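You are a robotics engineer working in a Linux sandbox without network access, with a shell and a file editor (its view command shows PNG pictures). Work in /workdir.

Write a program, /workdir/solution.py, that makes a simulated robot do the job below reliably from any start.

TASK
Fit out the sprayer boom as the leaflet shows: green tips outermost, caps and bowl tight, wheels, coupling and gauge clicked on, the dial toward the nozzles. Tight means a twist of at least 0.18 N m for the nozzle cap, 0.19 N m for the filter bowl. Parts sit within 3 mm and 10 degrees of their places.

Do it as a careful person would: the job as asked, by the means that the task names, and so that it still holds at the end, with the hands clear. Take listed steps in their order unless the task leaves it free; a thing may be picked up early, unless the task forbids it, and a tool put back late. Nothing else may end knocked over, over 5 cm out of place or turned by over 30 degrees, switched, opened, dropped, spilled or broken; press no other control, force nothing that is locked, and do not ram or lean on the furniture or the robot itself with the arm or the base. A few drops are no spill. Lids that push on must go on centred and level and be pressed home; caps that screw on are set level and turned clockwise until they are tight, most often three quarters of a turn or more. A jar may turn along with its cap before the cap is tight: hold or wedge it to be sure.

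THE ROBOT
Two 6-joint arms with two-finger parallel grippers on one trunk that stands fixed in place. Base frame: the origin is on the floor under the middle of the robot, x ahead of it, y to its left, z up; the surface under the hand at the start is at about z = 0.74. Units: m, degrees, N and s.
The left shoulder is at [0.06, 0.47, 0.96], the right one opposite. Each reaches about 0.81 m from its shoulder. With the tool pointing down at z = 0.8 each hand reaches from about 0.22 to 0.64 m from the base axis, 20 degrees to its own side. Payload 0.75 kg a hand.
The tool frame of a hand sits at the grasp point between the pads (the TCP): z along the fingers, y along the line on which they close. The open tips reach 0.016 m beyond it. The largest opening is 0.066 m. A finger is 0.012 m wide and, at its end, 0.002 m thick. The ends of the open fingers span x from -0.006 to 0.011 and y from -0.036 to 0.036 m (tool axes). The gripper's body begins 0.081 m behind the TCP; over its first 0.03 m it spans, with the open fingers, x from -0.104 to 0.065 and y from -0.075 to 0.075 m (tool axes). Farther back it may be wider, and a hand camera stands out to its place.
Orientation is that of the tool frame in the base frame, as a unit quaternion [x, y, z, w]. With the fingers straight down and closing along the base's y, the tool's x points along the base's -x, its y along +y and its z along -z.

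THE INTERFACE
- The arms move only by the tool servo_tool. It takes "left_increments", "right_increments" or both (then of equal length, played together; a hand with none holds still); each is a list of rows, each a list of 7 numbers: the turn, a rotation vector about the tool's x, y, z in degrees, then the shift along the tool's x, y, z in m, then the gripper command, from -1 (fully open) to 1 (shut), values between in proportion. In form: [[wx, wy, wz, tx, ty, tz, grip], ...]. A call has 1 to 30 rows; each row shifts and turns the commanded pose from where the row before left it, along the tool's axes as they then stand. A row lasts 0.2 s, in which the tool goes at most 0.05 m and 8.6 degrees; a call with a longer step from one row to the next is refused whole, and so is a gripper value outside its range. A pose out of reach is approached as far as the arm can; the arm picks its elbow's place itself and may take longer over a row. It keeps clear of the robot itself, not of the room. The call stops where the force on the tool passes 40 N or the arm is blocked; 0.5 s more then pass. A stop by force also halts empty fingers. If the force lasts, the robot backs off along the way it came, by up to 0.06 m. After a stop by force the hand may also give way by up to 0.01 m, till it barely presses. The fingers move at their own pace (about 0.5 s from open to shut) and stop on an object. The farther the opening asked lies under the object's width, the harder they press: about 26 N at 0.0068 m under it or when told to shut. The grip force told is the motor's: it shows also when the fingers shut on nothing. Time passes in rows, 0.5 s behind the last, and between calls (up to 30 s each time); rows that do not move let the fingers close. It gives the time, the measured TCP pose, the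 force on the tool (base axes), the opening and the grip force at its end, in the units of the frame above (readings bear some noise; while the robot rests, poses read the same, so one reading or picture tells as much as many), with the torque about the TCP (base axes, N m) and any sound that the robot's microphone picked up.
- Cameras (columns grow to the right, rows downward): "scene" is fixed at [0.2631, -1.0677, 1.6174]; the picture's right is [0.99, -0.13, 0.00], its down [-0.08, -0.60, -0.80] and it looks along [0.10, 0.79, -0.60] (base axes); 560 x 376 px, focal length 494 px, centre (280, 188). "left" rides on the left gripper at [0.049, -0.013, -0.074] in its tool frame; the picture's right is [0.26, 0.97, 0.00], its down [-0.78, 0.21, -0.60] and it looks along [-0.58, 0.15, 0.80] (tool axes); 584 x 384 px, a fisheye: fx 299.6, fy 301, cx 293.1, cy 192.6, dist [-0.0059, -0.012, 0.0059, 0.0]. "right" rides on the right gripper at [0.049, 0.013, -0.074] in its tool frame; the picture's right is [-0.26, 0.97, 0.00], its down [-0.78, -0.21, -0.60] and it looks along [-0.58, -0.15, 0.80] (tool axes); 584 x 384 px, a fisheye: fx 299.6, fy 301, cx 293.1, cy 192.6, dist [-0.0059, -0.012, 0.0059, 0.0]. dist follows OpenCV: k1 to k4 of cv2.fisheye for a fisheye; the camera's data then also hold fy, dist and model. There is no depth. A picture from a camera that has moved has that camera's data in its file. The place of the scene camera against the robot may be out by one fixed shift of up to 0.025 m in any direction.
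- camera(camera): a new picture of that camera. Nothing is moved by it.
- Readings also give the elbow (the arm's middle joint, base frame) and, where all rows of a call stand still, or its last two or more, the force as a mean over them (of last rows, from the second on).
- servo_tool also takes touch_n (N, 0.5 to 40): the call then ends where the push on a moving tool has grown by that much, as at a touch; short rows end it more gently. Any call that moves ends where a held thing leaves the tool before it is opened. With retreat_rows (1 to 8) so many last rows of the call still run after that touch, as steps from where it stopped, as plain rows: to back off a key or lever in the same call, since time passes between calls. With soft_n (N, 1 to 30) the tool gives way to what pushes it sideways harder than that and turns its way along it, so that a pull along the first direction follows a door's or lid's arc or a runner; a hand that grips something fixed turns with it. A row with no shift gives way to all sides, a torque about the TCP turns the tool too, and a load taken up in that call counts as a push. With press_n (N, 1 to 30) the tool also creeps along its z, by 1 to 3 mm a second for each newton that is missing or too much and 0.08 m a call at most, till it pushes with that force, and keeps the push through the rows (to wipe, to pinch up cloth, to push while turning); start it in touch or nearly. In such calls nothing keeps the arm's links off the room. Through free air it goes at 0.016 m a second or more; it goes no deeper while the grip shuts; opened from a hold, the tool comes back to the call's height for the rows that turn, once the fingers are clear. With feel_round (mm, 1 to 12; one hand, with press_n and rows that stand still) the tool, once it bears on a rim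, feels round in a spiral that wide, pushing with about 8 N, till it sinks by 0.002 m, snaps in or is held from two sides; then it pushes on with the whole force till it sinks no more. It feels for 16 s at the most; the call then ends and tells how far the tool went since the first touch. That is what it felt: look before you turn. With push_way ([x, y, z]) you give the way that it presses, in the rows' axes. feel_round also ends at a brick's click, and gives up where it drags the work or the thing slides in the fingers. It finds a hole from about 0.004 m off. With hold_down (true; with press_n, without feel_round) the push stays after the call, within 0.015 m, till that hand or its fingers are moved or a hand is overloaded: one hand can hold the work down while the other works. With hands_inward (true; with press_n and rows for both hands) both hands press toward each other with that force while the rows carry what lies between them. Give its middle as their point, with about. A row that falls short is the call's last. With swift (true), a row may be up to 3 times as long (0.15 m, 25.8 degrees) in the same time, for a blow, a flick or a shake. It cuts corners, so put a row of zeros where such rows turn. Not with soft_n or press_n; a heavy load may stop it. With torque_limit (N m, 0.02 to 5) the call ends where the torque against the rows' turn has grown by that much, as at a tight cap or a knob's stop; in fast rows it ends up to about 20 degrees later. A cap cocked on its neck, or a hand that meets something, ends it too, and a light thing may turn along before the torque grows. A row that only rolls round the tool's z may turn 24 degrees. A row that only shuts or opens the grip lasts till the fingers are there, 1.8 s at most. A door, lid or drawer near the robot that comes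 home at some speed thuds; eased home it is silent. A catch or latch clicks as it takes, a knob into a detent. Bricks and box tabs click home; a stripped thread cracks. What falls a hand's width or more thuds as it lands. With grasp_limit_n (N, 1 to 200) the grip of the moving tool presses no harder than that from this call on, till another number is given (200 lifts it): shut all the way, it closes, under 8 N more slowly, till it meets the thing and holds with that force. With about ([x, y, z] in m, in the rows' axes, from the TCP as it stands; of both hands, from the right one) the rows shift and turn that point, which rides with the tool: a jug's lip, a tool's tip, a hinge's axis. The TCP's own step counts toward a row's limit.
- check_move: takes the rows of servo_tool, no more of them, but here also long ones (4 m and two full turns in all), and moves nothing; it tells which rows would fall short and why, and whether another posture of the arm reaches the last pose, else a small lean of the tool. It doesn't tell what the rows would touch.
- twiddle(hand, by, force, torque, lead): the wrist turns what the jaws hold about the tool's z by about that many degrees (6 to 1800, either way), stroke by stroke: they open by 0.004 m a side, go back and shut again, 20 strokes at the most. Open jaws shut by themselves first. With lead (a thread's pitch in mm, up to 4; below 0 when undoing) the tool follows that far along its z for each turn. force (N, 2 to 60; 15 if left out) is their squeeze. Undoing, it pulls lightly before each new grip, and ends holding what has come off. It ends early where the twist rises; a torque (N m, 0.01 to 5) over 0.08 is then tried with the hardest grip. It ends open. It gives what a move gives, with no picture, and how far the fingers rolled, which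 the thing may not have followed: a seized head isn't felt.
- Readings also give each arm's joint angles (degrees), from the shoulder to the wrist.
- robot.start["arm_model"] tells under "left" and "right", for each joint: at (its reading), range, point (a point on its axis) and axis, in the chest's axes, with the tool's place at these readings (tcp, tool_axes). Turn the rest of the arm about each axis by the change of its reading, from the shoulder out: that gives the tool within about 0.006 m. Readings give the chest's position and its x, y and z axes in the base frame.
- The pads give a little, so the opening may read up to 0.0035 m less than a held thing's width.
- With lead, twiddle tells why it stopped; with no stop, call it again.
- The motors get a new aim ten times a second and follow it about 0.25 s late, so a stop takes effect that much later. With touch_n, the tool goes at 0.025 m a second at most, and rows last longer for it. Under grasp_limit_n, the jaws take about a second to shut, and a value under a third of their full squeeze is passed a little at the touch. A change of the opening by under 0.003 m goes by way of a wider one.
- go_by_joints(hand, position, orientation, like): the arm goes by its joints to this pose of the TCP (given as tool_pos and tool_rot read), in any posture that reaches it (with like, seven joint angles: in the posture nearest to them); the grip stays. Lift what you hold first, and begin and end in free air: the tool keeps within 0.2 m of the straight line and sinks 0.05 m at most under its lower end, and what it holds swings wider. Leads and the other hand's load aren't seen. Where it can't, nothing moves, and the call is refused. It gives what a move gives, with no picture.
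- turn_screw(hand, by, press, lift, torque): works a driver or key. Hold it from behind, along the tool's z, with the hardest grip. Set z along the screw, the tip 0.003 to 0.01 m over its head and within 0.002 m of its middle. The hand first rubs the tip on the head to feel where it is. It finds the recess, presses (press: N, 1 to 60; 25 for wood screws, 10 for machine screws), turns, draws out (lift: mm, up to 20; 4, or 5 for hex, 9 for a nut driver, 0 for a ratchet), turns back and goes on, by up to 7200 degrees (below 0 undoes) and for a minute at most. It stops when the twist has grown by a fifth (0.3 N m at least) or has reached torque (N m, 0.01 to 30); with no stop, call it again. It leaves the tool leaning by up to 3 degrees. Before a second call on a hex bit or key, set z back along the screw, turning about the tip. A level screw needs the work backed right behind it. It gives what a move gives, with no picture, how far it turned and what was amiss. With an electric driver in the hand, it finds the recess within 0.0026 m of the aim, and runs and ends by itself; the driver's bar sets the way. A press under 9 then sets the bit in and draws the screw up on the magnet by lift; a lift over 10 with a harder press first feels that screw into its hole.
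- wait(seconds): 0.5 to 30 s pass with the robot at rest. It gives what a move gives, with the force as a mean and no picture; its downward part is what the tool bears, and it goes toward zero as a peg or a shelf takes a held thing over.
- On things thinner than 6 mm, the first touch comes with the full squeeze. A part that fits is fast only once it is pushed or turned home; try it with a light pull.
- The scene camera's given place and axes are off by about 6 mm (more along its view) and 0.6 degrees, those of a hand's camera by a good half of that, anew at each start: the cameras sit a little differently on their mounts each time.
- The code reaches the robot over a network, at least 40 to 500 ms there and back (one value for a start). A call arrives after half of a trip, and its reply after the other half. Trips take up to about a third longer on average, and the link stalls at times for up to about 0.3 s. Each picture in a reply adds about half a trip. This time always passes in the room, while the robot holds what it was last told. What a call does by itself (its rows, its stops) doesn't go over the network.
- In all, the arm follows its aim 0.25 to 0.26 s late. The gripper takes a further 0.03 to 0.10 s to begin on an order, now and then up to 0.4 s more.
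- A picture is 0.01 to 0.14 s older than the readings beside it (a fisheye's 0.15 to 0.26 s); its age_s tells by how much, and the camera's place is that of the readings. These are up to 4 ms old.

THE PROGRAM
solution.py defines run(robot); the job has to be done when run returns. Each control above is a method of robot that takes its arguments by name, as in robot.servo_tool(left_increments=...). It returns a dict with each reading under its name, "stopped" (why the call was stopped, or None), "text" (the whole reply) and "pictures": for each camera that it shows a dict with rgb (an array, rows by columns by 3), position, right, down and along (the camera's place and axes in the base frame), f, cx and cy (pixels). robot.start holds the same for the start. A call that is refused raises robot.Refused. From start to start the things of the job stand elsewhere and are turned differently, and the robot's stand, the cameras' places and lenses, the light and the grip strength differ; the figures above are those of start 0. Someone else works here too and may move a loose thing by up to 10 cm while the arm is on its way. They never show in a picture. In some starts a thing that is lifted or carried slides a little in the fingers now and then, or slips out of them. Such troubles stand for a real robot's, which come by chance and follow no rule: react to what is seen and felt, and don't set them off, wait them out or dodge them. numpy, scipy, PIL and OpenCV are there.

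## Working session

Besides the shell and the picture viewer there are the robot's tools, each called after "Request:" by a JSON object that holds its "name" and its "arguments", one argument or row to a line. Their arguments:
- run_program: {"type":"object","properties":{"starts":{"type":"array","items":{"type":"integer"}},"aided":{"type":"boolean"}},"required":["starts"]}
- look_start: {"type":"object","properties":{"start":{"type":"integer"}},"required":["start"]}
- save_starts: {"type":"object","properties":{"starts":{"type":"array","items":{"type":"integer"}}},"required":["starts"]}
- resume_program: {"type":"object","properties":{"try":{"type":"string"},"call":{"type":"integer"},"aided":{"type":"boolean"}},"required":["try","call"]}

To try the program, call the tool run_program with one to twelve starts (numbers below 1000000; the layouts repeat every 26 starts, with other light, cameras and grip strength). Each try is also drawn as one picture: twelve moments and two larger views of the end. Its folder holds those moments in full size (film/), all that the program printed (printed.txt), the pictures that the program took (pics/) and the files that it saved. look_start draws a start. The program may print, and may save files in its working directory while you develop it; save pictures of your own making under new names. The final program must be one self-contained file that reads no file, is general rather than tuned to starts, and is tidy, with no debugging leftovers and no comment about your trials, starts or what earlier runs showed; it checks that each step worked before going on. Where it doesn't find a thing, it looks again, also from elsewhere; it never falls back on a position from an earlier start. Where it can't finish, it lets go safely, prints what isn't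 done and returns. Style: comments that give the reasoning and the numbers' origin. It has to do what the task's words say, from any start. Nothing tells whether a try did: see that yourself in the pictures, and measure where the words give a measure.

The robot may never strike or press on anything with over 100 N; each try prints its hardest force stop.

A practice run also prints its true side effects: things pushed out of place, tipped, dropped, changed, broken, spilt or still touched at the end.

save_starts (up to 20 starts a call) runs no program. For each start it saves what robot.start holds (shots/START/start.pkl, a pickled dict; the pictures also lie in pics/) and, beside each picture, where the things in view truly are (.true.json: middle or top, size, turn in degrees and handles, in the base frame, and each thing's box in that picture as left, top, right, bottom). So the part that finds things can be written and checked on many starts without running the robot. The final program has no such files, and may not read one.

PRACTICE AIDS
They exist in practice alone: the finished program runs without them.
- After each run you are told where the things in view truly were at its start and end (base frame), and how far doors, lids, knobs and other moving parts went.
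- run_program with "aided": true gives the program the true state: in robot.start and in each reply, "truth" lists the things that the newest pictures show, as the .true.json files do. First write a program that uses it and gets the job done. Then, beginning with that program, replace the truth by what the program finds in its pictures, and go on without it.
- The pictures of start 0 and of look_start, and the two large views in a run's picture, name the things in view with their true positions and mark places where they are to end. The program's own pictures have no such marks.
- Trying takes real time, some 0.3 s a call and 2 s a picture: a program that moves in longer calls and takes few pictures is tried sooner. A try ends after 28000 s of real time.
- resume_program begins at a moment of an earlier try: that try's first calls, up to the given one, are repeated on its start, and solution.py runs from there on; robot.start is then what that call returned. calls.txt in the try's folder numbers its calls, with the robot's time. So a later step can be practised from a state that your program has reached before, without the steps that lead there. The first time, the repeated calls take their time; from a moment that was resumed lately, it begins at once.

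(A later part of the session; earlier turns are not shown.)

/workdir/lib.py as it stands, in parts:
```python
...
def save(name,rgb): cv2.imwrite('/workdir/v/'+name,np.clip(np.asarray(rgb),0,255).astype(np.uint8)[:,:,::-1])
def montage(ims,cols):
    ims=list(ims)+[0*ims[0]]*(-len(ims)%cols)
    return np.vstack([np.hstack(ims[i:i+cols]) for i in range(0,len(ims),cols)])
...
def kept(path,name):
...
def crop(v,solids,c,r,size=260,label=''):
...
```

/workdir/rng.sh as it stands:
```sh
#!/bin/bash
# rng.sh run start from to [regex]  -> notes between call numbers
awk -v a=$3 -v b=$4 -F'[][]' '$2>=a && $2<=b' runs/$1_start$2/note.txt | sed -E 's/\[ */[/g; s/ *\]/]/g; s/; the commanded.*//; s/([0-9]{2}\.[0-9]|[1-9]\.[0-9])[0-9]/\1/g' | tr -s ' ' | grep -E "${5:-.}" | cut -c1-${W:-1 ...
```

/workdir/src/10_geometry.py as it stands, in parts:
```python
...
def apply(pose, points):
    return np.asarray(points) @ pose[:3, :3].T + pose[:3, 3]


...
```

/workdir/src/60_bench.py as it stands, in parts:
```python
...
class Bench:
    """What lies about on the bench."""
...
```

Request:
{"name": "run_program", "arguments": {
  "starts": [39,53,56,57,64,42,69,70,37,65,90,41],
  "aided": true
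}}

```text
start 39: the program ran to its end; ended at 1814 s after 849 calls; force stops 0; side effects: none; picture: runs/015_start39/film.png
truly, at the start (base frame, m): nozzle strainer middle [0.654, 0.452, 0.754], turned 138.0 degrees; green spray tip middle [0.289, 0.503, 0.751], turned -103.0 degrees; nozzle strainer middle [0.373, 0.431, 0.754], turned 145.0 degrees; red spray tip middle [0.372, 0.491, 0.751], turned 0.0 degrees; nozzle strainer middle [0.498, 0.273, 0.754], turned -31.0 degrees; red spray tip middle [0.473, -0.007, 0.761], turned 75.0 degrees; nozzle strainer middle [0.629, 0.142, 0.754], turned -152.0 degrees; green spray tip middle [0.386, 0.325, 0.751], turned -63.0 degrees; filter screen middle [0.334, -0.039, 0.766], turned -34.0 degrees; nozzle cap middle [0.332, 0.326, 0.749], turned 103.0 degrees; nozzle cap middle [0.331, 0.088, 0.749], turned 168.0 degrees; nozzle cap middle [0.313, 0.225, 0.749], turned 13.0 degrees; nozzle cap middle [0.619, 0.243, 0.749], turned 179.0 degrees; filter bowl middle [0.627, -0.218, 0.77], turned -106.0 degrees; valve wheel middle [0.448, -0.196, 0.75], turned 169.0 degrees; valve wheel middle [0.294, -0.152, 0.75], turned 55.0 degrees
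truly, at the end (base frame, m): green spray tip middle [0.435, -0.08, 0.823], turned -66.0 degrees; nozzle cap middle [0.435, 0.22, 0.813], turned 130.0 degrees; nozzle cap middle [0.435, 0.12, 0.813], turned 44.0 degrees; nozzle cap middle [0.435, 0.02, 0.813], turned -113.0 degrees; nozzle cap middle [0.435, -0.08, 0.813], turned 105.0 degrees; filter bowl middle [0.519, 0.112, 0.819], turned -142.0 degrees; valve wheel middle [0.478, -0.03, 0.809], turned 95.0 degrees; valve wheel middle [0.478, 0.17, 0.809], turned 24.0 degrees; pressure gauge middle [0.519, 0.038, 0.829], turned -90.0 degrees; hose coupling middle [0.519, 0.235, 0.815], turned -15.0 degrees; tip block middle [0.45, 0.395, 0.747], turned -90.0 degrees; strainer block middle [0.535, 0.395, 0.748], turned -90.0 degrees
Setback: the right arm was stopped on its way.
The boom is fitted out.

start 53: the program ran to its end; ended at 2143 s after 1029 calls; force stops 0; side effects: none; picture: runs/015_start53/film.png
truly, at the start (base frame, m): nozzle strainer middle [0.332, 0.249, 0.754], turned -83.0 degrees; green spray tip middle [0.499, -0.071, 0.761], turned -109.0 degrees; nozzle strainer middle [0.618, 0.125, 0.754], turned 45.0 degrees; red spray tip middle [0.416, 0.136, 0.748], turned -121.0 degrees; nozzle strainer middle [0.489, 0.41, 0.754], turned -81.0 degrees; red spray tip middle [0.606, -0.025, 0.751], turned -60.0 degrees; nozzle strainer middle [0.336, -0.034, 0.754], turned 23.0 degrees; green spray tip middle [0.624, 0.046, 0.751], turned -176.0 degrees; filter screen middle [0.615, -0.236, 0.766], turned 88.0 degrees; nozzle cap middle [0.342, 0.296, 0.749], turned -172.0 degrees; nozzle cap middle [0.375, 0.151, 0.749], turned -84.0 degrees; nozzle cap middle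 [0.679, 0.144, 0.749], turned 91.0 degrees; nozzle cap middle [0.294, 0.145, 0.749], turned 133.0 degrees; filter bowl middle [0.366, -0.359, 0.77], turned 80.0 degrees; valve wheel middle [0.316, -0.11, 0.75], turned 111.0 degrees; valve wheel middle [0.622, -0.185, 0.75], turned 66.0 degrees
truly, at the end (base frame, m): nozzle strainer middle [0.435, -0.13, 0.802], turned 89.0 degrees; red spray tip middle [0.435, -0.03, 0.823], turned 34.0 degrees; green spray tip middle [0.435, -0.23, 0.823], turned -164.0 degrees; nozzle cap middle [0.342, 0.296, 0.749], turned -172.0 degrees; nozzle cap middle [0.435, -0.03, 0.813], turned 135.0 degrees; nozzle cap middle [0.435, -0.23, 0.813], turned -118.0 degrees; filter bowl middle [0.519, -0.038, 0.819], turned 171.0 degrees; valve wheel middle [0.478, 0.02, 0.809], turned 133.0 degrees; valve wheel middle [0.478, -0.18, 0.809], turned 37.0 degrees; pressure gauge middle [0.519, -0.112, 0.829], turned -90.0 degrees; hose coupling middle [0.519, 0.085, 0.815], turned -175.0 degrees; gauge block middle [0.535, -0.44, 0.75], turned -90.0 degrees
Setback: the red tip is not in the hand as it should be.
Setback: the picture does not show how the red tip is held.
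Setback: the red tip is not in the hand as it should be.
Setback: the red tip is not in the hand as it should be.
Setback: the red tip is not in the hand as it should be.
Setback: the red tip is no longer where it was.
Setback: no red tip is to be seen.
Not done: red tip at -50 mm along the boom; cap at -50 mm along the boom.

start 56: the program ran to its end; ended at 2173 s after 1052 calls; force stops 0; side effects: none; picture: runs/015_start56/film.png
truly, at the start (base frame, m): nozzle strainer middle [0.354, 0.093, 0.754], turned 105.0 degrees; green spray tip middle [0.388, 0.145, 0.751], turned -81.0 degrees; nozzle strainer middle [0.59, 0.162, 0.754], turned -17.0 degrees; red spray tip middle [0.469, -0.005, 0.761], turned 134.0 degrees; nozzle strainer middle [0.597, 0.208, 0.754], turned 113.0 degrees; red spray tip middle [0.549, 0.049, 0.761], turned -23.0 degrees; nozzle strainer middle [0.62, -0.029, 0.754], turned 107.0 degrees; green spray tip middle [0.63, 0.092, 0.751], turned 64.0 degrees; filter screen middle [0.294, -0.316, 0.766], turned 106.0 degrees; nozzle cap middle [0.282, 0.057, 0.749], turned 7.0 degrees; nozzle cap middle [0.423, 0.389, 0.749], turned -153.0 degrees; nozzle cap middle [0.369, 0.311, 0.749], turned 150.0 degrees; nozzle cap middle [0.303, 0.126, 0.749], turned -69.0 degrees; filter bowl middle [0.315, -0.17, 0.77], turned -155.0 degrees; valve wheel middle [0.483, -0.346, 0.75], turned 129.0 degrees; valve wheel middle [0.378, -0.371, 0.75], turned 13.0 degrees
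truly, at the end (base frame, m): red spray tip middle [0.434, -0.03, 0.823], turned 100.0 degrees; red spray tip middle [0.435, -0.13, 0.823], turned -33.0 degrees; green spray tip middle [0.435, -0.23, 0.823], turned -14.0 degrees; nozzle cap middle [0.435, -0.03, 0.813], turned 177.0 degrees; nozzle cap middle [0.435, -0.23, 0.813], turned 117.0 degrees; nozzle cap middle [0.435, -0.13, 0.813], turned -147.0 degrees; nozzle cap middle [0.435, 0.07, 0.813], turned 107.0 degrees; filter bowl middle [0.519, -0.038, 0.819], turned -92.0 degrees; valve wheel middle [0.478, 0.02, 0.809], turned 83.0 degrees; valve wheel middle [0.478, -0.18, 0.809], turned -72.0 degrees; pressure gauge middle [0.519, -0.112, 0.829], turned -90.0 degrees; hose coupling middle [0.519, 0.085, 0.815], turned 58.0 degrees; gauge block middle [0.535, -0.44, 0.75], turned -90.0 degrees; tip block middle [0.45, 0.245, 0.747], turned -90.0 degrees
Setback: the strainer at -150 mm along the boom does not go on.
Setback: the red tip is not in the hand as it should be.
Setback: the red tip is no longer where it was.
The boom is fitted out.

start 57: the program ran to its end; ended at 1949 s after 1001 calls; force stops 0; side effects: none; picture: runs/015_start57/film.png
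truly, at the start (base frame, m): nozzle strainer middle [0.342, 0.354, 0.754], turned -33.0 degrees; green spray tip middle [0.282, 0.046, 0.751], turned 2.0 degrees; nozzle strainer middle [0.519, 0.465, 0.754], turned -172.0 degrees; red spray tip middle [0.317, 0.418, 0.751], turned -75.0 degrees; nozzle strainer middle [0.61, 0.186, 0.754], turned 44.0 degrees; red spray tip middle [0.632, 0.389, 0.751], turned 151.0 degrees; nozzle strainer middle [0.621, 0.018, 0.754], turned -168.0 degrees; green spray tip middle [0.498, 0.326, 0.748], turned 63.0 degrees; filter screen middle [0.375, -0.412, 0.766], turned -46.0 degrees; nozzle cap middle [0.331, 0.213, 0.749], turned -156.0 degrees; nozzle cap middle [0.357, 0.134, 0.749], turned 136.0 degrees; nozzle cap middle [0.607, 0.322, 0.749], turned -155.0 degrees; nozzle cap middle [0.327, 0.283, 0.749], turned -92.0 degrees; filter bowl middle [0.397, -0.267, 0.77], turned 176.0 degrees; valve wheel middle [0.311, -0.155, 0.75], turned -51.0 degrees; valve wheel middle [0.46, -0.28, 0.75], turned -60.0 degrees
truly, at the end (base frame, m): red spray tip middle [0.434, -0.03, 0.823], turned 138.0 degrees; green spray tip middle [0.435, -0.131, 0.823], turned -33.0 degrees; nozzle cap middle [0.435, 0.17, 0.813], turned -61.0 degrees; nozzle cap middle [0.435, -0.13, 0.813], turned 42.0 degrees; nozzle cap middle [0.435, -0.03, 0.813], turned -102.0 degrees; nozzle cap middle [0.435, 0.07, 0.813], turned -66.0 degrees; filter bowl middle [0.519, 0.062, 0.819], turned -71.0 degrees; valve wheel middle [0.478, 0.12, 0.809], turned -107.0 degrees; valve wheel middle [0.478, -0.08, 0.809], turned -144.0 degrees; pressure gauge middle [0.519, -0.012, 0.829], turned -90.0 degrees; hose coupling middle [0.519, 0.185,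 0.815], turned -76.0 degrees; tip block middle [0.45, 0.345, 0.747], turned -90.0 degrees; strainer block middle [0.535, 0.345, 0.748], turned -90.0 degrees; gauge block middle [0.535, -0.34, 0.75], turned -90.0 degrees
Setback: the green tip is not in the hand as it should be.
The boom is fitted out.

start 64: the program ran to its end; ended at 2257 s after 993 calls; force stops 0; side effects: none; picture: runs/015_start64/film.png
truly, at the start (base frame, m): nozzle strainer middle [0.401, 0.369, 0.754], turned 145.0 degrees; green spray tip middle [0.584, 0.018, 0.748], turned -91.0 degrees; nozzle strainer middle [0.637, 0.019, 0.754], turned 3.0 degrees; red spray tip middle [0.601, 0.185, 0.751], turned 110.0 degrees; nozzle strainer middle [0.352, 0.06, 0.754], turned -157.0 degrees; nozzle strainer middle [0.601, 0.111, 0.754], turned -169.0 degrees; green spray tip middle [0.393, 0.304, 0.751], turned -58.0 degrees; filter screen middle [0.629, -0.243, 0.766], turned -154.0 degrees; nozzle cap middle [0.373, 0.17, 0.749], turned -167.0 degrees; nozzle cap middle [0.639, 0.39, 0.749], turned 178.0 degrees; nozzle cap middle [0.333, -0.028, 0.749], turned -172.0 degrees; nozzle cap middle [0.319, -0.128, 0.749], turned -112.0 degrees; filter bowl middle [0.58, -0.357, 0.77], turned -78.0 degrees; valve wheel middle [0.356, -0.227, 0.75], turned -39.0 degrees; valve wheel middle [0.323, -0.388, 0.75], turned 143.0 degrees; pressure gauge middle [0.628, -0.092, 0.778], turned 160.0 degrees
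truly, at the end (base frame, m): green spray tip middle [0.435, -0.229, 0.823], turned -127.0 degrees; red spray tip middle [0.435, -0.13, 0.823], turned 103.0 degrees; red spray tip middle [0.435, -0.031, 0.823], turned 150.0 degrees; green spray tip middle [0.435, 0.07, 0.823], turned 54.0 degrees; nozzle cap middle [0.435, 0.07, 0.813], turned -28.0 degrees; nozzle cap middle [0.435, -0.23, 0.813], turned 104.0 degrees; nozzle cap middle [0.435, -0.13, 0.813], turned 116.0 degrees; nozzle cap middle [0.435, -0.03, 0.813], turned 31.0 degrees; filter bowl middle [0.519, -0.038, 0.819], turned 34.0 degrees; valve wheel middle [0.478, 0.02, 0.809], turned -109.0 degrees; valve wheel middle [0.478, -0.18, 0.809], turned 24.0 degrees; pressure gauge middle [0.519, -0.112, 0.829], turned -90.0 degrees; hose coupling middle [0.519, 0.085, 0.815], turned 16.0 degrees; gauge block middle [0.535, -0.44, 0.75], turned -90.0 degrees
Setback: the left hand has met something.
The boom is fitted out.

start 42: the program ran to its end; ended at 1793 s after 917 calls; force stops 0; side effects: none; picture: runs/015_start42/film.png
truly, at the start (base frame, m): nozzle strainer middle [0.661, 0.155, 0.754], turned 93.0 degrees; green spray tip middle [0.6, 0.148, 0.751], turned -61.0 degrees; nozzle strainer middle [0.32, 0.136, 0.754], turned -90.0 degrees; red spray tip middle [0.472, -0.005, 0.761], turned -25.0 degrees; nozzle strainer middle [0.339, 0.215, 0.754], turned 179.0 degrees; red spray tip middle [0.537, 0.423, 0.751], turned 93.0 degrees; nozzle strainer middle [0.56, 0.08, 0.754], turned 21.0 degrees; green spray tip middle [0.39, 0.224, 0.751], turned -22.0 degrees; filter screen middle [0.337, -0.446, 0.766], turned 164.0 degrees; nozzle cap middle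 [0.489, 0.384, 0.749], turned -63.0 degrees; nozzle cap middle [0.371, 0.306, 0.749], turned -159.0 degrees; nozzle cap middle [0.319, 0.054, 0.749], turned -180.0 degrees; nozzle cap middle [0.339, -0.157, 0.749], turned 66.0 degrees; filter bowl middle [0.444, -0.387, 0.77], turned -1.0 degrees; valve wheel middle [0.607, -0.056, 0.75], turned 109.0 degrees; valve wheel middle [0.617, -0.183, 0.75], turned -84.0 degrees
truly, at the end (base frame, m): green spray tip middle [0.435, -0.23, 0.823], turned -49.0 degrees; red spray tip middle [0.435, -0.03, 0.823], turned 34.0 degrees; red spray tip middle [0.434, -0.13, 0.823], turned 89.0 degrees; nozzle cap middle [0.435, 0.07, 0.813], turned -53.0 degrees; nozzle cap middle [0.435, -0.23, 0.813], turned 100.0 degrees; nozzle cap middle [0.435, -0.13, 0.813], turned 34.0 degrees; nozzle cap middle [0.435, -0.03, 0.813], turned -172.0 degrees; filter bowl middle [0.519, -0.038, 0.819], turned 107.0 degrees; valve wheel middle [0.478, -0.18, 0.809], turned -11.0 degrees; valve wheel middle [0.478, 0.02, 0.809], turned -97.0 degrees; pressure gauge middle [0.519, -0.112, 0.829], turned -90.0 degrees; hose coupling middle [0.519, 0.085, 0.815], turned 123.0 degrees; gauge block middle [0.535, -0.44, 0.75], turned -90.0 degrees; tip block middle [0.45, 0.245, 0.747], turned -90.0 degrees
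Setback: the strainer is no longer where it was.
The boom is fitted out.

start 69: the program ran to its end; ended at 1820 s after 822 calls; force stops 0; side effects: none; picture: runs/015_start69/film.png
truly, at the start (base frame, m): nozzle strainer middle [0.383, 0.434, 0.754], turned -110.0 degrees; green spray tip middle [0.285, 0.524, 0.751], turned -53.0 degrees; nozzle strainer middle [0.38, 0.571, 0.754], turned -12.0 degrees; red spray tip middle [0.31, 0.19, 0.751], turned 84.0 degrees; nozzle strainer middle [0.323, 0.395, 0.754], turned 87.0 degrees; red spray tip middle [0.404, 0.266, 0.761], turned -128.0 degrees; nozzle strainer middle [0.566, 0.264, 0.754], turned -3.0 degrees; green spray tip middle [0.308, 0.243, 0.751], turned 149.0 degrees; filter screen middle [0.311, -0.023, 0.766], turned 11.0 degrees; nozzle cap middle [0.327, 0.446, 0.749], turned -69.0 degrees; nozzle cap middle [0.382, 0.624, 0.749], turned -35.0 degrees; nozzle cap middle [0.625, 0.254, 0.749], turned 94.0 degrees; nozzle cap middle [0.606, 0.166, 0.749], turned -50.0 degrees; filter bowl middle [0.326, 0.108, 0.77], turned 38.0 degrees; valve wheel middle [0.599, -0.032, 0.75], turned 168.0 degrees; valve wheel middle [0.389, -0.202, 0.75], turned -151.0 degrees
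truly, at the end (base frame, m): green spray tip middle [0.435, -0.03, 0.823], turned 123.0 degrees; green spray tip middle [0.435, 0.27, 0.823], turned 154.0 degrees; nozzle cap middle [0.435, 0.27, 0.813], turned -41.0 degrees; nozzle cap middle [0.435, 0.17, 0.813], turned -40.0 degrees; nozzle cap middle [0.435, 0.07, 0.813], turned -125.0 degrees; nozzle cap middle [0.435, -0.03, 0.813], turned 124.0 degrees; filter bowl middle [0.519, 0.162, 0.819], turned 11.0 degrees; valve wheel middle [0.478, 0.02, 0.809], turned -169.0 degrees; valve wheel middle [0.478, 0.22, 0.809], turned -109.0 degrees; pressure gauge middle [0.519, 0.088, 0.829], turned -90.0 degrees; hose coupling middle [0.519, 0.285, 0.815], turned -21.0 degrees; tip block middle [0.45, 0.445, 0.747], turned -90.0 degrees; strainer block middle [0.535, 0.445, 0.748], turned -90.0 degrees
Setback: the coupling is no longer where it was.
The boom is fitted out.

start 70: the program ran to its end; ended at 2192 s after 983 calls; force stops 0; side effects: none; picture: runs/015_start70/film.png
truly, at the start (base frame, m): nozzle strainer middle [0.638, 0.204, 0.754], turned 4.0 degrees; green spray tip middle [0.277, -0.023, 0.751], turned -162.0 degrees; nozzle strainer middle [0.408, 0.314, 0.754], turned -49.0 degrees; red spray tip middle [0.486, 0.122, 0.748], turned 107.0 degrees; nozzle strainer middle [0.705, 0.246, 0.754], turned -157.0 degrees; red spray tip middle [0.622, 0.136, 0.751], turned 70.0 degrees; nozzle strainer middle [0.64, -0.029, 0.754], turned 75.0 degrees; filter screen middle [0.584, -0.348, 0.766], turned 58.0 degrees; nozzle cap middle [0.285, 0.229, 0.749], turned 116.0 degrees; nozzle cap middle [0.307, 0.331, 0.749], turned 115.0 degrees; nozzle cap middle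 [0.31, -0.208, 0.749], turned -102.0 degrees; nozzle cap middle [0.488, 0.356, 0.749], turned 3.0 degrees; filter bowl middle [0.439, -0.56, 0.77], turned 149.0 degrees; valve wheel middle [0.346, -0.051, 0.75], turned -122.0 degrees; valve wheel middle [0.336, -0.332, 0.75], turned -36.0 degrees; pressure gauge middle [0.708, -0.31, 0.778], turned -121.0 degrees
truly, at the end (base frame, m): green spray tip middle [0.434, 0.02, 0.823], turned 124.0 degrees; red spray tip middle [0.435, -0.179, 0.823], turned 144.0 degrees; red spray tip middle [0.435, -0.08, 0.823], turned 35.0 degrees; green spray tip middle [0.436, -0.279, 0.823], turned 67.0 degrees; nozzle cap middle [0.435, -0.28, 0.813], turned -76.0 degrees; nozzle cap middle [0.435, -0.18, 0.813], turned -90.0 degrees; nozzle cap middle [0.435, -0.08, 0.813], turned 19.0 degrees; nozzle cap middle [0.435, 0.02, 0.813], turned 67.0 degrees; filter bowl middle [0.519, -0.088, 0.819], turned -128.0 degrees; valve wheel middle [0.478, -0.03, 0.809], turned -132.0 degrees; valve wheel middle [0.478, -0.23, 0.809], turned 36.0 degrees; pressure gauge middle [0.519, -0.162, 0.829], turned -90.0 degrees; hose coupling middle [0.519, 0.035, 0.815], turned 124.0 degrees; gauge block middle [0.535, -0.49, 0.75], turned -90.0 degrees
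Setback: the green tip is no longer where it was.
Setback: the picture does not show how the red tip is held.
Setback: the red tip is no longer where it was.
Setback: the red tip is not in the hand as it should be.
Setback: the picture does not show how the red tip is held.
Setback: the green tip is no longer where it was.
The boom is fitted out.

start 37: the program ran to its end; ended at 2028 s after 978 calls; force stops 0; side effects: none; picture: runs/015_start37/film.png
truly, at the start (base frame, m): nozzle strainer middle [0.735, 0.28, 0.754], turned 133.0 degrees; green spray tip middle [0.613, 0.258, 0.751], turned 53.0 degrees; nozzle strainer middle [0.392, 0.253, 0.754], turned 3.0 degrees; red spray tip middle [0.399, -0.051, 0.761], turned 111.0 degrees; nozzle strainer middle [0.319, 0.015, 0.754], turned 1.0 degrees; red spray tip middle [0.264, 0.018, 0.751], turned -69.0 degrees; nozzle strainer middle [0.417, 0.441, 0.754], turned -72.0 degrees; filter screen middle [0.314, -0.2, 0.766], turned -179.0 degrees; nozzle cap middle [0.373, 0.199, 0.749], turned 104.0 degrees; nozzle cap middle [0.301, 0.144, 0.749], turned -119.0 degrees; nozzle cap middle [0.334, -0.117, 0.749], turned -151.0 degrees; nozzle cap middle [0.332, 0.284, 0.749], turned 37.0 degrees; filter bowl middle [0.353, -0.33, 0.77], turned 113.0 degrees; valve wheel middle [0.391, -0.417, 0.75], turned 142.0 degrees; valve wheel middle [0.441, -0.508, 0.75], turned -55.0 degrees; pressure gauge middle [0.29, -0.283, 0.778], turned -75.0 degrees
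truly, at the end (base frame, m): green spray tip middle [0.435, -0.229, 0.823], turned 45.0 degrees; red spray tip middle [0.435, -0.03, 0.823], turned 134.0 degrees; red spray tip middle [0.435, -0.129, 0.823], turned 127.0 degrees; nozzle cap middle [0.435, -0.13, 0.813], turned -132.0 degrees; nozzle cap middle [0.435, 0.07, 0.813], turned 47.0 degrees; nozzle cap middle [0.435, -0.03, 0.813], turned 5.0 degrees; nozzle cap middle [0.435, -0.23, 0.813], turned 32.0 degrees; filter bowl middle [0.519, -0.038, 0.819], turned -147.0 degrees; valve wheel middle [0.478, -0.18, 0.809], turned -134.0 degrees; valve wheel middle [0.478, 0.02, 0.809], turned 36.0 degrees; pressure gauge middle [0.519, -0.112, 0.829], turned -89.0 degrees; hose coupling middle [0.519, 0.085, 0.815], turned 7.0 degrees; gauge block middle [0.535, -0.44, 0.75], turned -90.0 degrees; tip block middle [0.45, 0.245, 0.747], turned -90.0 degrees
Setback: the strainer is no longer where it was.
Setback: the strainer is not in the hand as it should be.
Setback: the cap is no longer where it was.
The boom is fitted out.

start 65: the program ran to its end; ended at 1980 s after 889 calls; force stops 0; side effects: none; picture: runs/015_start65/film.png
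truly, at the start (base frame, m): nozzle strainer middle [0.654, 0.452, 0.754], turned 138.0 degrees; green spray tip middle [0.289, 0.503, 0.751], turned -103.0 degrees; nozzle strainer middle [0.373, 0.431, 0.754], turned 145.0 degrees; red spray tip middle [0.372, 0.491, 0.751], turned 0.0 degrees; nozzle strainer middle [0.498, 0.273, 0.754], turned -31.0 degrees; red spray tip middle [0.473, -0.007, 0.761], turned 75.0 degrees; nozzle strainer middle [0.629, 0.142, 0.754], turned -152.0 degrees; green spray tip middle [0.386, 0.325, 0.751], turned -63.0 degrees; filter screen middle [0.334, -0.039, 0.766], turned -34.0 degrees; nozzle cap middle [0.332, 0.326, 0.749], turned 103.0 degrees; nozzle cap middle [0.331, 0.088, 0.749], turned 168.0 degrees; nozzle cap middle [0.313, 0.225, 0.749], turned 13.0 degrees; nozzle cap middle [0.619, 0.243, 0.749], turned 179.0 degrees; filter bowl middle [0.627, -0.218, 0.77], turned -106.0 degrees; valve wheel middle [0.448, -0.196, 0.75], turned 169.0 degrees; valve wheel middle [0.294, -0.152, 0.75], turned 55.0 degrees
truly, at the end (base frame, m): green spray tip middle [0.435, -0.081, 0.823], turned -70.0 degrees; red spray tip middle [0.435, 0.119, 0.823], turned -17.0 degrees; red spray tip middle [0.435, 0.019, 0.823], turned 27.0 degrees; green spray tip middle [0.435, 0.22, 0.823], turned -69.0 degrees; nozzle cap middle [0.435, 0.02, 0.813], turned -29.0 degrees; nozzle cap middle [0.435, 0.22, 0.813], turned 56.0 degrees; nozzle cap middle [0.435, 0.12, 0.813], turned 11.0 degrees; nozzle cap middle [0.435, -0.08, 0.813], turned 81.0 degrees; filter bowl middle [0.519, 0.112, 0.819], turned -138.0 degrees; valve wheel middle [0.478, -0.03, 0.809], turned 144.0 degrees; valve wheel middle [0.478, 0.17, 0.809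], turned -1.0 degrees; pressure gauge middle [0.519, 0.038, 0.829], turned -89.0 degrees; hose coupling middle [0.519, 0.235, 0.815], turned -35.0 degrees; tip block middle [0.45, 0.395, 0.747], turned -90.0 degrees; strainer block middle [0.535, 0.395, 0.748], turned -90.0 degrees
Setback: the left hand has met something.
Setback: the strainer is no longer where it was.
Setback: the cap is no longer where it was.
The boom is fitted out.

start 90: the program ran to its end; ended at 2371 s after 999 calls; force stops 0; side effects: none; picture: runs/015_start90/film.png
truly, at the start (base frame, m): nozzle strainer middle [0.401, 0.369, 0.754], turned 145.0 degrees; green spray tip middle [0.584, 0.018, 0.748], turned -91.0 degrees; nozzle strainer middle [0.637, 0.019, 0.754], turned 3.0 degrees; red spray tip middle [0.601, 0.185, 0.751], turned 110.0 degrees; nozzle strainer middle [0.352, 0.06, 0.754], turned -157.0 degrees; red spray tip middle [0.487, -0.008, 0.761], turned -152.0 degrees; nozzle strainer middle [0.601, 0.111, 0.754], turned -169.0 degrees; green spray tip middle [0.393, 0.304, 0.751], turned -58.0 degrees; filter screen middle [0.629, -0.243, 0.766], turned -154.0 degrees; nozzle cap middle [0.373, 0.17, 0.749], turned -167.0 degrees; nozzle cap middle [0.639, 0.39, 0.749], turned 178.0 degrees; nozzle cap middle [0.333, -0.028, 0.749], turned -172.0 degrees; nozzle cap middle [0.319, -0.128, 0.749], turned -112.0 degrees; filter bowl middle [0.58, -0.357, 0.77], turned -78.0 degrees; valve wheel middle [0.356, -0.227, 0.75], turned -39.0 degrees; valve wheel middle [0.323, -0.388, 0.75], turned 143.0 degrees
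truly, at the end (base frame, m): green spray tip middle [0.435, -0.23, 0.823], turned 145.0 degrees; red spray tip middle [0.435, -0.13, 0.823], turned 121.0 degrees; red spray tip middle [0.435, -0.03, 0.823], turned 161.0 degrees; green spray tip middle [0.435, 0.07, 0.823], turned 63.0 degrees; nozzle cap middle [0.435, 0.07, 0.813], turned -40.0 degrees; nozzle cap middle [0.435, -0.23, 0.813], turned 90.0 degrees; nozzle cap middle [0.435, -0.03, 0.813], turned -93.0 degrees; nozzle cap middle [0.435, -0.13, 0.813], turned 4.0 degrees; filter bowl middle [0.519, -0.038, 0.819], turned 33.0 degrees; valve wheel middle [0.478, 0.02, 0.809], turned -97.0 degrees; valve wheel middle [0.478, -0.18, 0.809], turned 24.0 degrees; pressure gauge middle [0.519, -0.112, 0.829], turned -90.0 degrees; hose coupling middle [0.519, 0.085, 0.815], turned 36.0 degrees; gauge block middle [0.535, -0.44, 0.75], turned -90.0 degrees; tip block middle [0.45, 0.245, 0.747], turned -90.0 degrees
Setback: the strainer is no longer where it was.
The boom is fitted out.

start 41: the program ran to its end; ended at 2149 s after 971 calls; force stops 0; side effects: none; picture: runs/015_start41/film.png
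truly, at the start (base frame, m): nozzle strainer middle [0.302, 0.438, 0.754], turned -33.0 degrees; green spray tip middle [0.375, 0.192, 0.751], turned 144.0 degrees; nozzle strainer middle [0.475, 0.438, 0.754], turned -72.0 degrees; red spray tip middle [0.325, 0.172, 0.751], turned -159.0 degrees; nozzle strainer middle [0.304, 0.011, 0.754], turned 21.0 degrees; red spray tip middle [0.525, 0.376, 0.751], turned 150.0 degrees; nozzle strainer middle [0.313, -0.068, 0.754], turned 95.0 degrees; green spray tip middle [0.705, 0.14, 0.751], turned 26.0 degrees; filter screen middle [0.314, -0.423, 0.766], turned 83.0 degrees; nozzle cap middle [0.357, 0.327, 0.749], turned 141.0 degrees; nozzle cap middle [0.332, 0.257, 0.749], turned 35.0 degrees; nozzle cap middle [0.344, 0.113, 0.749], turned 105.0 degrees; nozzle cap middle [0.616, 0.159, 0.749], turned -6.0 degrees; filter bowl middle [0.341, -0.279, 0.77], turned -127.0 degrees; valve wheel middle [0.315, -0.146, 0.75], turned -179.0 degrees; valve wheel middle [0.384, -0.17, 0.75], turned -18.0 degrees
truly, at the end (base frame, m): red spray tip middle [0.435, -0.03, 0.823], turned 142.0 degrees; red spray tip middle [0.435, -0.13, 0.823], turned 147.0 degrees; green spray tip middle [0.435, -0.23, 0.823], turned 6.0 degrees; nozzle cap middle [0.435, -0.13, 0.813], turned -76.0 degrees; nozzle cap middle [0.435, 0.07, 0.813], turned -179.0 degrees; nozzle cap middle [0.435, -0.03, 0.813], turned -169.0 degrees; nozzle cap middle [0.435, -0.23, 0.813], turned -90.0 degrees; filter bowl middle [0.519, -0.038, 0.819], turned -52.0 degrees; valve wheel middle [0.478, 0.02, 0.809], turned -144.0 degrees; valve wheel middle [0.478, -0.18, 0.809], turned -23.0 degrees; pressure gauge middle [0.519, -0.112, 0.829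], turned -88.0 degrees; hose coupling middle [0.519, 0.085, 0.815], turned -170.0 degrees; gauge block middle [0.535, -0.44, 0.75], turned -90.0 degrees; tip block middle [0.45, 0.245, 0.747], turned -90.0 degrees
Setback: the green tip is not in the hand as it should be.
The boom is fitted out.
```

```bash
cd /workdir; cp -r src bak/src_015; cat > story.sh <<'E'
#!/bin/bash
# story.sh run start from to
W=260 ./rng.sh $1 $2 $3 $4 "${5:-pick|TROUBLE|held|moved|shut|heard}" | sed -E 's/ z\[[^]]*\]//; s/dfoot \[[^]]*\] //; s/ yaw.*//; s/moved \[[^]]*\] \[[^]]*\]/moved/; s/TROUBLE (.{38}).*/T: \1/; s/(red|green) tip //; s/(0\.[0-9])[0-9]([] ])/\1\2/g4'
E
chmod +x story.sh; n=$(grep 'SEAT red tip at -50' runs/015_start53/note.txt | sed -E 's/\[([0-9]+).*/\1/' | tr '\n' ' '); echo $n; ./story.sh 015 53 ${n%% *} 520 | head -70
```

```text
292 329 343 376 411 417
[292] pick [0.32 0. 0.75] right relay 107 7.4 pitch 111 lean 5 open 19.8
[296] moved tilt 107 TRUE [2.9 2.4 0.4] tilt 107
[299] shut 9.9 32.8 pinch [2.0 0.18 -2.8]
[301] held 0.74 w 9.6 pinch [4.8 -0.34 -5.7] drot [-2.8 -1.0 -8.5] TRUE [3.1 3.3 -0.4] tilt 105
[304] held 0.73 w 9.6 pinch [5.0 -0.31 -6.0] drot [-0.46 0.1 -0.7] TRUE [2.3 5.4 0.8] tilt 106
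[309] pick [0.32 0.01 0.75] right relay 39 5.0 pitch 76 lean 31 open 19.8
[314] moved tilt 106 TRUE [4.6 4.1 0.5] tilt 107
[317] shut 10.9 32.5 pinch [1.2 -0.12 -2.2]
[319] held 0.08 w 10.6 pinch [0.16 0.29 -2.5] drot [0.0 -0.4 0.5] TRUE [-0.4 6.3 5.9] tilt 114
[319] T: the picture does not show how the red 
[321] held 0.1 w 10.6 pinch [-0.05 0.37 -2.2] drot [0.05 0.7 0.2] TRUE [-1.7 3.4 8.8] tilt 113
[329] pick [0.3 0.02 0.75] right relay 39 4.9 pitch 76 lean 30 open 19.8
[333] moved tilt 106 TRUE [2.9 1.9 2.7] tilt 107
[333] pick [0.29 0.02 0.75] right relay 39 6.0 pitch 76 lean 31 open 19.8
[337] moved tilt 107 TRUE [4.4 1.8 0.8] tilt 107
[340] shut 18.5 33.6 pinch [1.9 -1.0 -1.8]
[340] T: the is not in the hand as it s
[343] pick [0.29 0.02 0.75] left relay 107 7.5 pitch 104 lean 4 open 19.8
[349] moved tilt 108 TRUE [2.6 5. 1.6] tilt 107
[355] shut 10.6 32.7 pinch [1.0 0.3 -2.3]
[357] held 0.76 w 10.6 pinch [1.1 0.01 -3.3] drot [-0.26 -0.4 -1.2] TRUE [1.9 4.6 1.4] tilt 107
[359] held 0.76 w 10.6 pinch [1.1 -0.01 -3.3] drot [0.04 -0.0 0.1] TRUE [2. 5.5 2.3] tilt 107
[364] pick [0.3 0.05 0.75] right relay 39 5.0 pitch 76 lean 31 open 19.8
[370] moved tilt 107 TRUE [3.4 1.6 1.9] tilt 107
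[373] shut 18.5 32.9 pinch [1.8 0.8 -2.6]
[373] T: the is not in the hand as it s
[376] pick [0.3 0.05 0.75] left relay 107 7.6 pitch 111 lean 4 open 19.8
[382] moved tilt 108 TRUE [1.8 4.4 1.1] tilt 107
[388] shut 10.6 32.9 pinch [1.6 -0.65 -3.2]
[390] held 0.77 w 10.6 pinch [2.4 0.04 -4.6] drot [0.5 -1.1 1.8] TRUE [2.2 5.3 -0.6] tilt 106
[392] held 0.77 w 10.6 pinch [2.4 0.03 -4.7] drot [-0.1 -0.42 -0.0] TRUE [1.4 4.5 -0.7] tilt 106
[399] pick [0.3 0.07 0.75] right relay 39 5.0 pitch 76 lean 31 open 19.8
[405] moved tilt 107 TRUE [3.3 1.4 0.6] tilt 107
[408] ! heard: thud
[408] shut 0.0 26.3 pinch [1.0 0.35 -2.3]
[408] T: the is not in the hand as it s
[411] pick [0.3 0.07 0.75] left relay 39 6.0 pitch 90 lean 17 open 19.8
[417] moved tilt 107 TRUE none
[417] TROUBLE the is no longer where it was
[448] TROUBLE no is to be seen
[448] pick [0.62 0.04 0.75] left relay 0 5.7 pitch 42 lean 42 open 19.8
[453] moved tilt 0 TRUE [2.4 7.2 0.7] tilt 0
[462] shut 10.6 32.6 pinch [-1.5 -0.94 -5.4]
[464] held 0.47 w 10.6 pinch [-3.6 -0.18 -3.2] drot [-4.4 -10. -3.3] TRUE [1.9 7.8 0.6] tilt 10
[467] held 0.53 w 10.6 pinch [-3.6 -0.03 -3.0] drot [-0.01 -1.0 -0.1] TRUE [2.5 4.1 -1.] tilt 1
[473] pick [0.32 0.01 0.75] right direct 0.2 pitch 6 lean 6 open 19.8
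[479] moved tilt 0 TRUE [2.7 5.1 -0.1] tilt 0
[482] shut 10.6 32.7 pinch [-0.29 0.69 -5.0]
[484] held 0.39 w 10.6 pinch [-1.2 -0.32 -5.4] drot [0.4 -0.52 0.2] TRUE [2.3 4.7 0.4] tilt 1
[486] held 0.37 w 10.6 pinch [-0.17 0.03 -6.4] drot [-0.9 3.5 0.2] TRUE [5.7 5.8 0.2] tilt 1
[495] pick cap [0.29 0.14 0.75] left direct 0.5 pitch 6 lean 6 open 39.0
[500] moved tilt 0 TRUE [1.6 4.8 -0.7] tilt 0
[505] shut 29.0 33.5 pinch [0.69 1.1 -4.5]
[507] held 0.58 w 29.0 pinch [-0.45 -0.03 -3.8] drot [0.1 -1.0 1.6] TRUE [1.2 4.5 0.8] tilt 0
[509] held 0.57 w 29.0 pinch [-0.03 -0.11 -4.2] drot [-1.0 0.7 -0.4] TRUE [1.5 5.9 1.2] tilt 2
```

```bash
cd /workdir && ./story.sh 015 53 200 291 | head -24; for s in 56 57 70 41 64 90; do echo == $s; ./story.sh 015 $s 0 2000 'pick|TROUBLE|held|shut|heard|moved' | awk '/pick/{p=0; for(i=1;i<=NF;i++) if($i=="pitch" && $(i+1)>60) p=1} /moved/{t=$0; sub(/.*TRUE/,"",t); sub(/.*tilt/,"",t); if(p) printf " (%s/%s)",$4,t; next} p&&/pick/{sub(/ pick/,""); sub(/ 0.7[0-9]*\]/,"]"); sub(/ open.*/,""); printf "\n%s",$0} p&&/shut/{printf " shut %s %s %s %s",$3,$6,$7,$8} p&&/held/{printf " h%s t%s",$3,$NF} p&&/T:|TROUBLE/{printf " T!"} p&&/thud/{printf " thud"}'; echo; done
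```

```text
[207] pick [0.35 -0.18 0.75] right direct 1.0 pitch 24 lean 24 open 19.8
[212] moved tilt 0 TRUE [5. 4.7 0.1] tilt 0
[215] shut 10.6 32.6 pinch [-0.1 1.0 -4.7]
[217] held 0.43 w 10.6 pinch [-0.15 -0.23 -4.7] drot [0.6 -1. -0.2] TRUE [3.8 4.6 -0.6] tilt 1
[219] held 0.27 w 10.6 pinch [0.46 -0.37 -5.2] drot [0.3 1.2 -0.4] TRUE [1.3 5.8 -0.2] tilt 2
[227] pick [0.42 0.13 0.75] left direct 0.6 pitch 18 lean 18 open 19.8
[233] moved tilt 107 TRUE [2. 6.4 1.3] tilt 107
[233] pick [0.41 0.13 0.75] left rescue 11.0 pitch 106 lean 9 open 25.0
[237] moved tilt 108 TRUE [1.4 4.4 1.1] tilt 107
[237] pick [0.41 0.13 0.75] left relay 107 8.7 pitch 97 lean 11 open 19.8
[241] moved tilt 106 TRUE [0.9 4.8 1.6] tilt 107
[244] shut 10.6 33.0 pinch [-0.66 -1.0 0.09]
[246] held 0.4 w 10.6 pinch [-2.2 -0.18 -1.3] drot [-0.01 1.1 -0.12] TRUE [-0.4 4.9 0.8] tilt 107
[248] held 0.38 w 10.6 pinch [-2.1 -0.11 -1.6] drot [0.04 -0.1 -0.3] TRUE [2.5 4.7 -0.2] tilt 109
[255] pick [0.32 0.01 0.75] right relay 39 5.0 pitch 76 lean 31 open 19.8
[262] moved tilt 106 TRUE [2. 5.1 1.3] tilt 107
[265] shut 18.5 33.0 pinch [1.9 0.12 -3.6]
[265] T: the is not in the hand as it s
[268] pick [0.6 -0.03 0.75] right direct 5.3 pitch 36 lean 36 open 19.8
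[273] moved tilt 0 TRUE [2.8 7.5 0.1] tilt 0
[278] shut 10.6 32.8 pinch [-1.3 0.83 -3.2]
[280] held 0.45 w 10.6 pinch [-0.32 -0.12 -2.6] drot [-0.0 -0.3 -0.0] TRUE [2.3 8. 0.8] tilt 0
[284] held 0.45 w 10.2 pinch [0.05 -0.04 -3.2] drot [0.3 0.0 0.2] TRUE [3. 5.8 -0.1] tilt 0
== 56

[287] [0.55 0.05] left rescue 34.3 pitch 145 lean 35 (0/ 0)
[322] [0.65 0.07] left rescue 17.0 pitch 123 lean 50 (106/ 107)
[326] [0.66 0.07] left rescue 17.2 pitch 124 lean 50 (107/ 107) shut 20.5 [3.0 -0.87 -2.6]
[347] [0.59 0.38] left relay 107 7.5 pitch 104 lean 4 (107/ 107) shut 10.8 [-1.4 -0.5 -3.2] h0.71 t108 h0.73 t107
[363] [0.34 0.07] right relay 39 5.0 pitch 76 lean 31 (106/ 107) shut 10.8 [0.4 0.16 -2.9] h0.4 t107 h0.53 t40
== 57

[225] [0.49 0.33] left rescue 11.5 pitch 113 lean 15 (99/ 107) shut 18.1 [-0.9 0.07 -2.6] h0.46 t108 h0.51 t103
[242] [0.38 0.26] left relay 39 4.3 pitch 76 lean 23 (107/ 107)
[246] [0.38 0.26] left relay 39 6.9 pitch 76 lean 31 (106/ 107) shut 18.6 [0.42 0.21 -2.4] T!
[258] [0.38 0.26] left relay 39 6.0 pitch 76 lean 30 (107/ 107)
[263] [0.38 0.26] left relay 39 6.1 pitch 83 lean 24 (107/ 107) shut 10.8 [-0.76 0.29 -2.5] h0.51 t109 h0.59 t38
[287] [0.3 0.07] left rescue 10.8 pitch 177 lean 3 (36/ 37)
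== 70

[214] [0.48 0.12] left relay 107 7.6 pitch 104 lean 4 (108/ 107) shut 10.5 [1.1 -1.5 -2.0] h0.67 t104 h0.71 t106
[233] [0.32 0.08] right relay 39 5.0 pitch 76 lean 31 (106/ 107) shut 10.2 [1.5 -0.61 -3.3] h0.09 t109 T! h0.09 t110
[253] [0.3 0.08] right relay 39 4.9 pitch 83 lean 23 (106/ 107) T!
[261] [0.31 0.09] left relay 39 6.0 pitch 83 lean 26 (107/ 107) shut 18.4 [-1.2 -0.63 -3.1] T!
[273] [0.31 0.09] left relay 39 6.7 pitch 69 lean 38 (107/ 107) shut 10.5 [0.98 -0.56 -3.9] h0.17 t112 T! h0.15 t113
[290] [0.32 0.08] right relay 39 5.8 pitch 76 lean 31 (180/ 107)
[297] [0.33 0.08] left rescue 10.8 pitch 180 lean 0 (108/ 107)
[303] [0.33 0.08] left relay 39 7.8 pitch 90 lean 19 (107/ 107) shut 10.5 [-1. 0.96 -1.7] h0.7 t107 h0.69 t38
[328] [0.32 0.01] left relay 39 9.3 pitch 90 lean 36 (37/ 37)
[368] [0.58 -0.04] right rescue 13.7 pitch 123 lean 25 (0/ 0)
== 41

== 64

[293] [0.59 0.01] left rescue 16.3 pitch 119 lean 32 (105/ 107) shut 13.7 [1.3 1.2 -1.7] T! T! T! T!
[332] [0.38 0.14] left rescue 11.0 pitch 100 lean 8 (102/ 107)
[336] [0.38 0.14] left relay 39 5.1 pitch 83 lean 19 (108/ 107) shut 10.5 [0.14 0.5 -2.2] h0.46 t107 h0.5 t37
== 90

[303] [0.59 0.02] left rescue 16.2 pitch 119 lean 31 (107/ 107) shut 17.9 [1.2 0.66 -2.1]
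[319] [0.35 0.1] left relay 107 7.9 pitch 111 lean 4 (108/ 107) shut 10.6 [-1.4 0.78 -3.2] h0.62 t107 h0.65 t106
[341] [0.32 0.03] left relay 38 5.1 pitch 76 lean 31 (105/ 107) shut 10.6 [-0.78 -0.35 -4.1] h0.33 t107 h0.49 t40
```

```bash
cd /workdir && cat > d11.py <<'E'
from lib import *
K={k.name:k for k in Bench.KINDS}
ims=[]
for a in sys.argv[2:]:
    s,ns=a.split(':'); path=f'runs/{sys.argv[1]}_start{s}'; ns=list(map(int,ns.split(',')))
    got={m:(v,p,k) for k in K.values() if k.grips for m,v,p in kept(path,k.name) if m in ns}
    for n in ns:
        if n in got: v,p,k=got[n]; ims.append(crop(v,[(k.shape,p)],apply(p,k.shape.centre),max(.06,4*k.shape.radius),label=f'{s}/{n}'))
        else: print('no',n)
save('a.png',montage(ims,4))
E
python3 d11.py 015 53:312,314,319,301,403,405 70:$(./story.sh 015 70 233 282 'held' | sed -E 's/\[([0-9]+).*/\1/' | sed -n '1p;3p' | paste -sd,)
```

```text
(no output)
```

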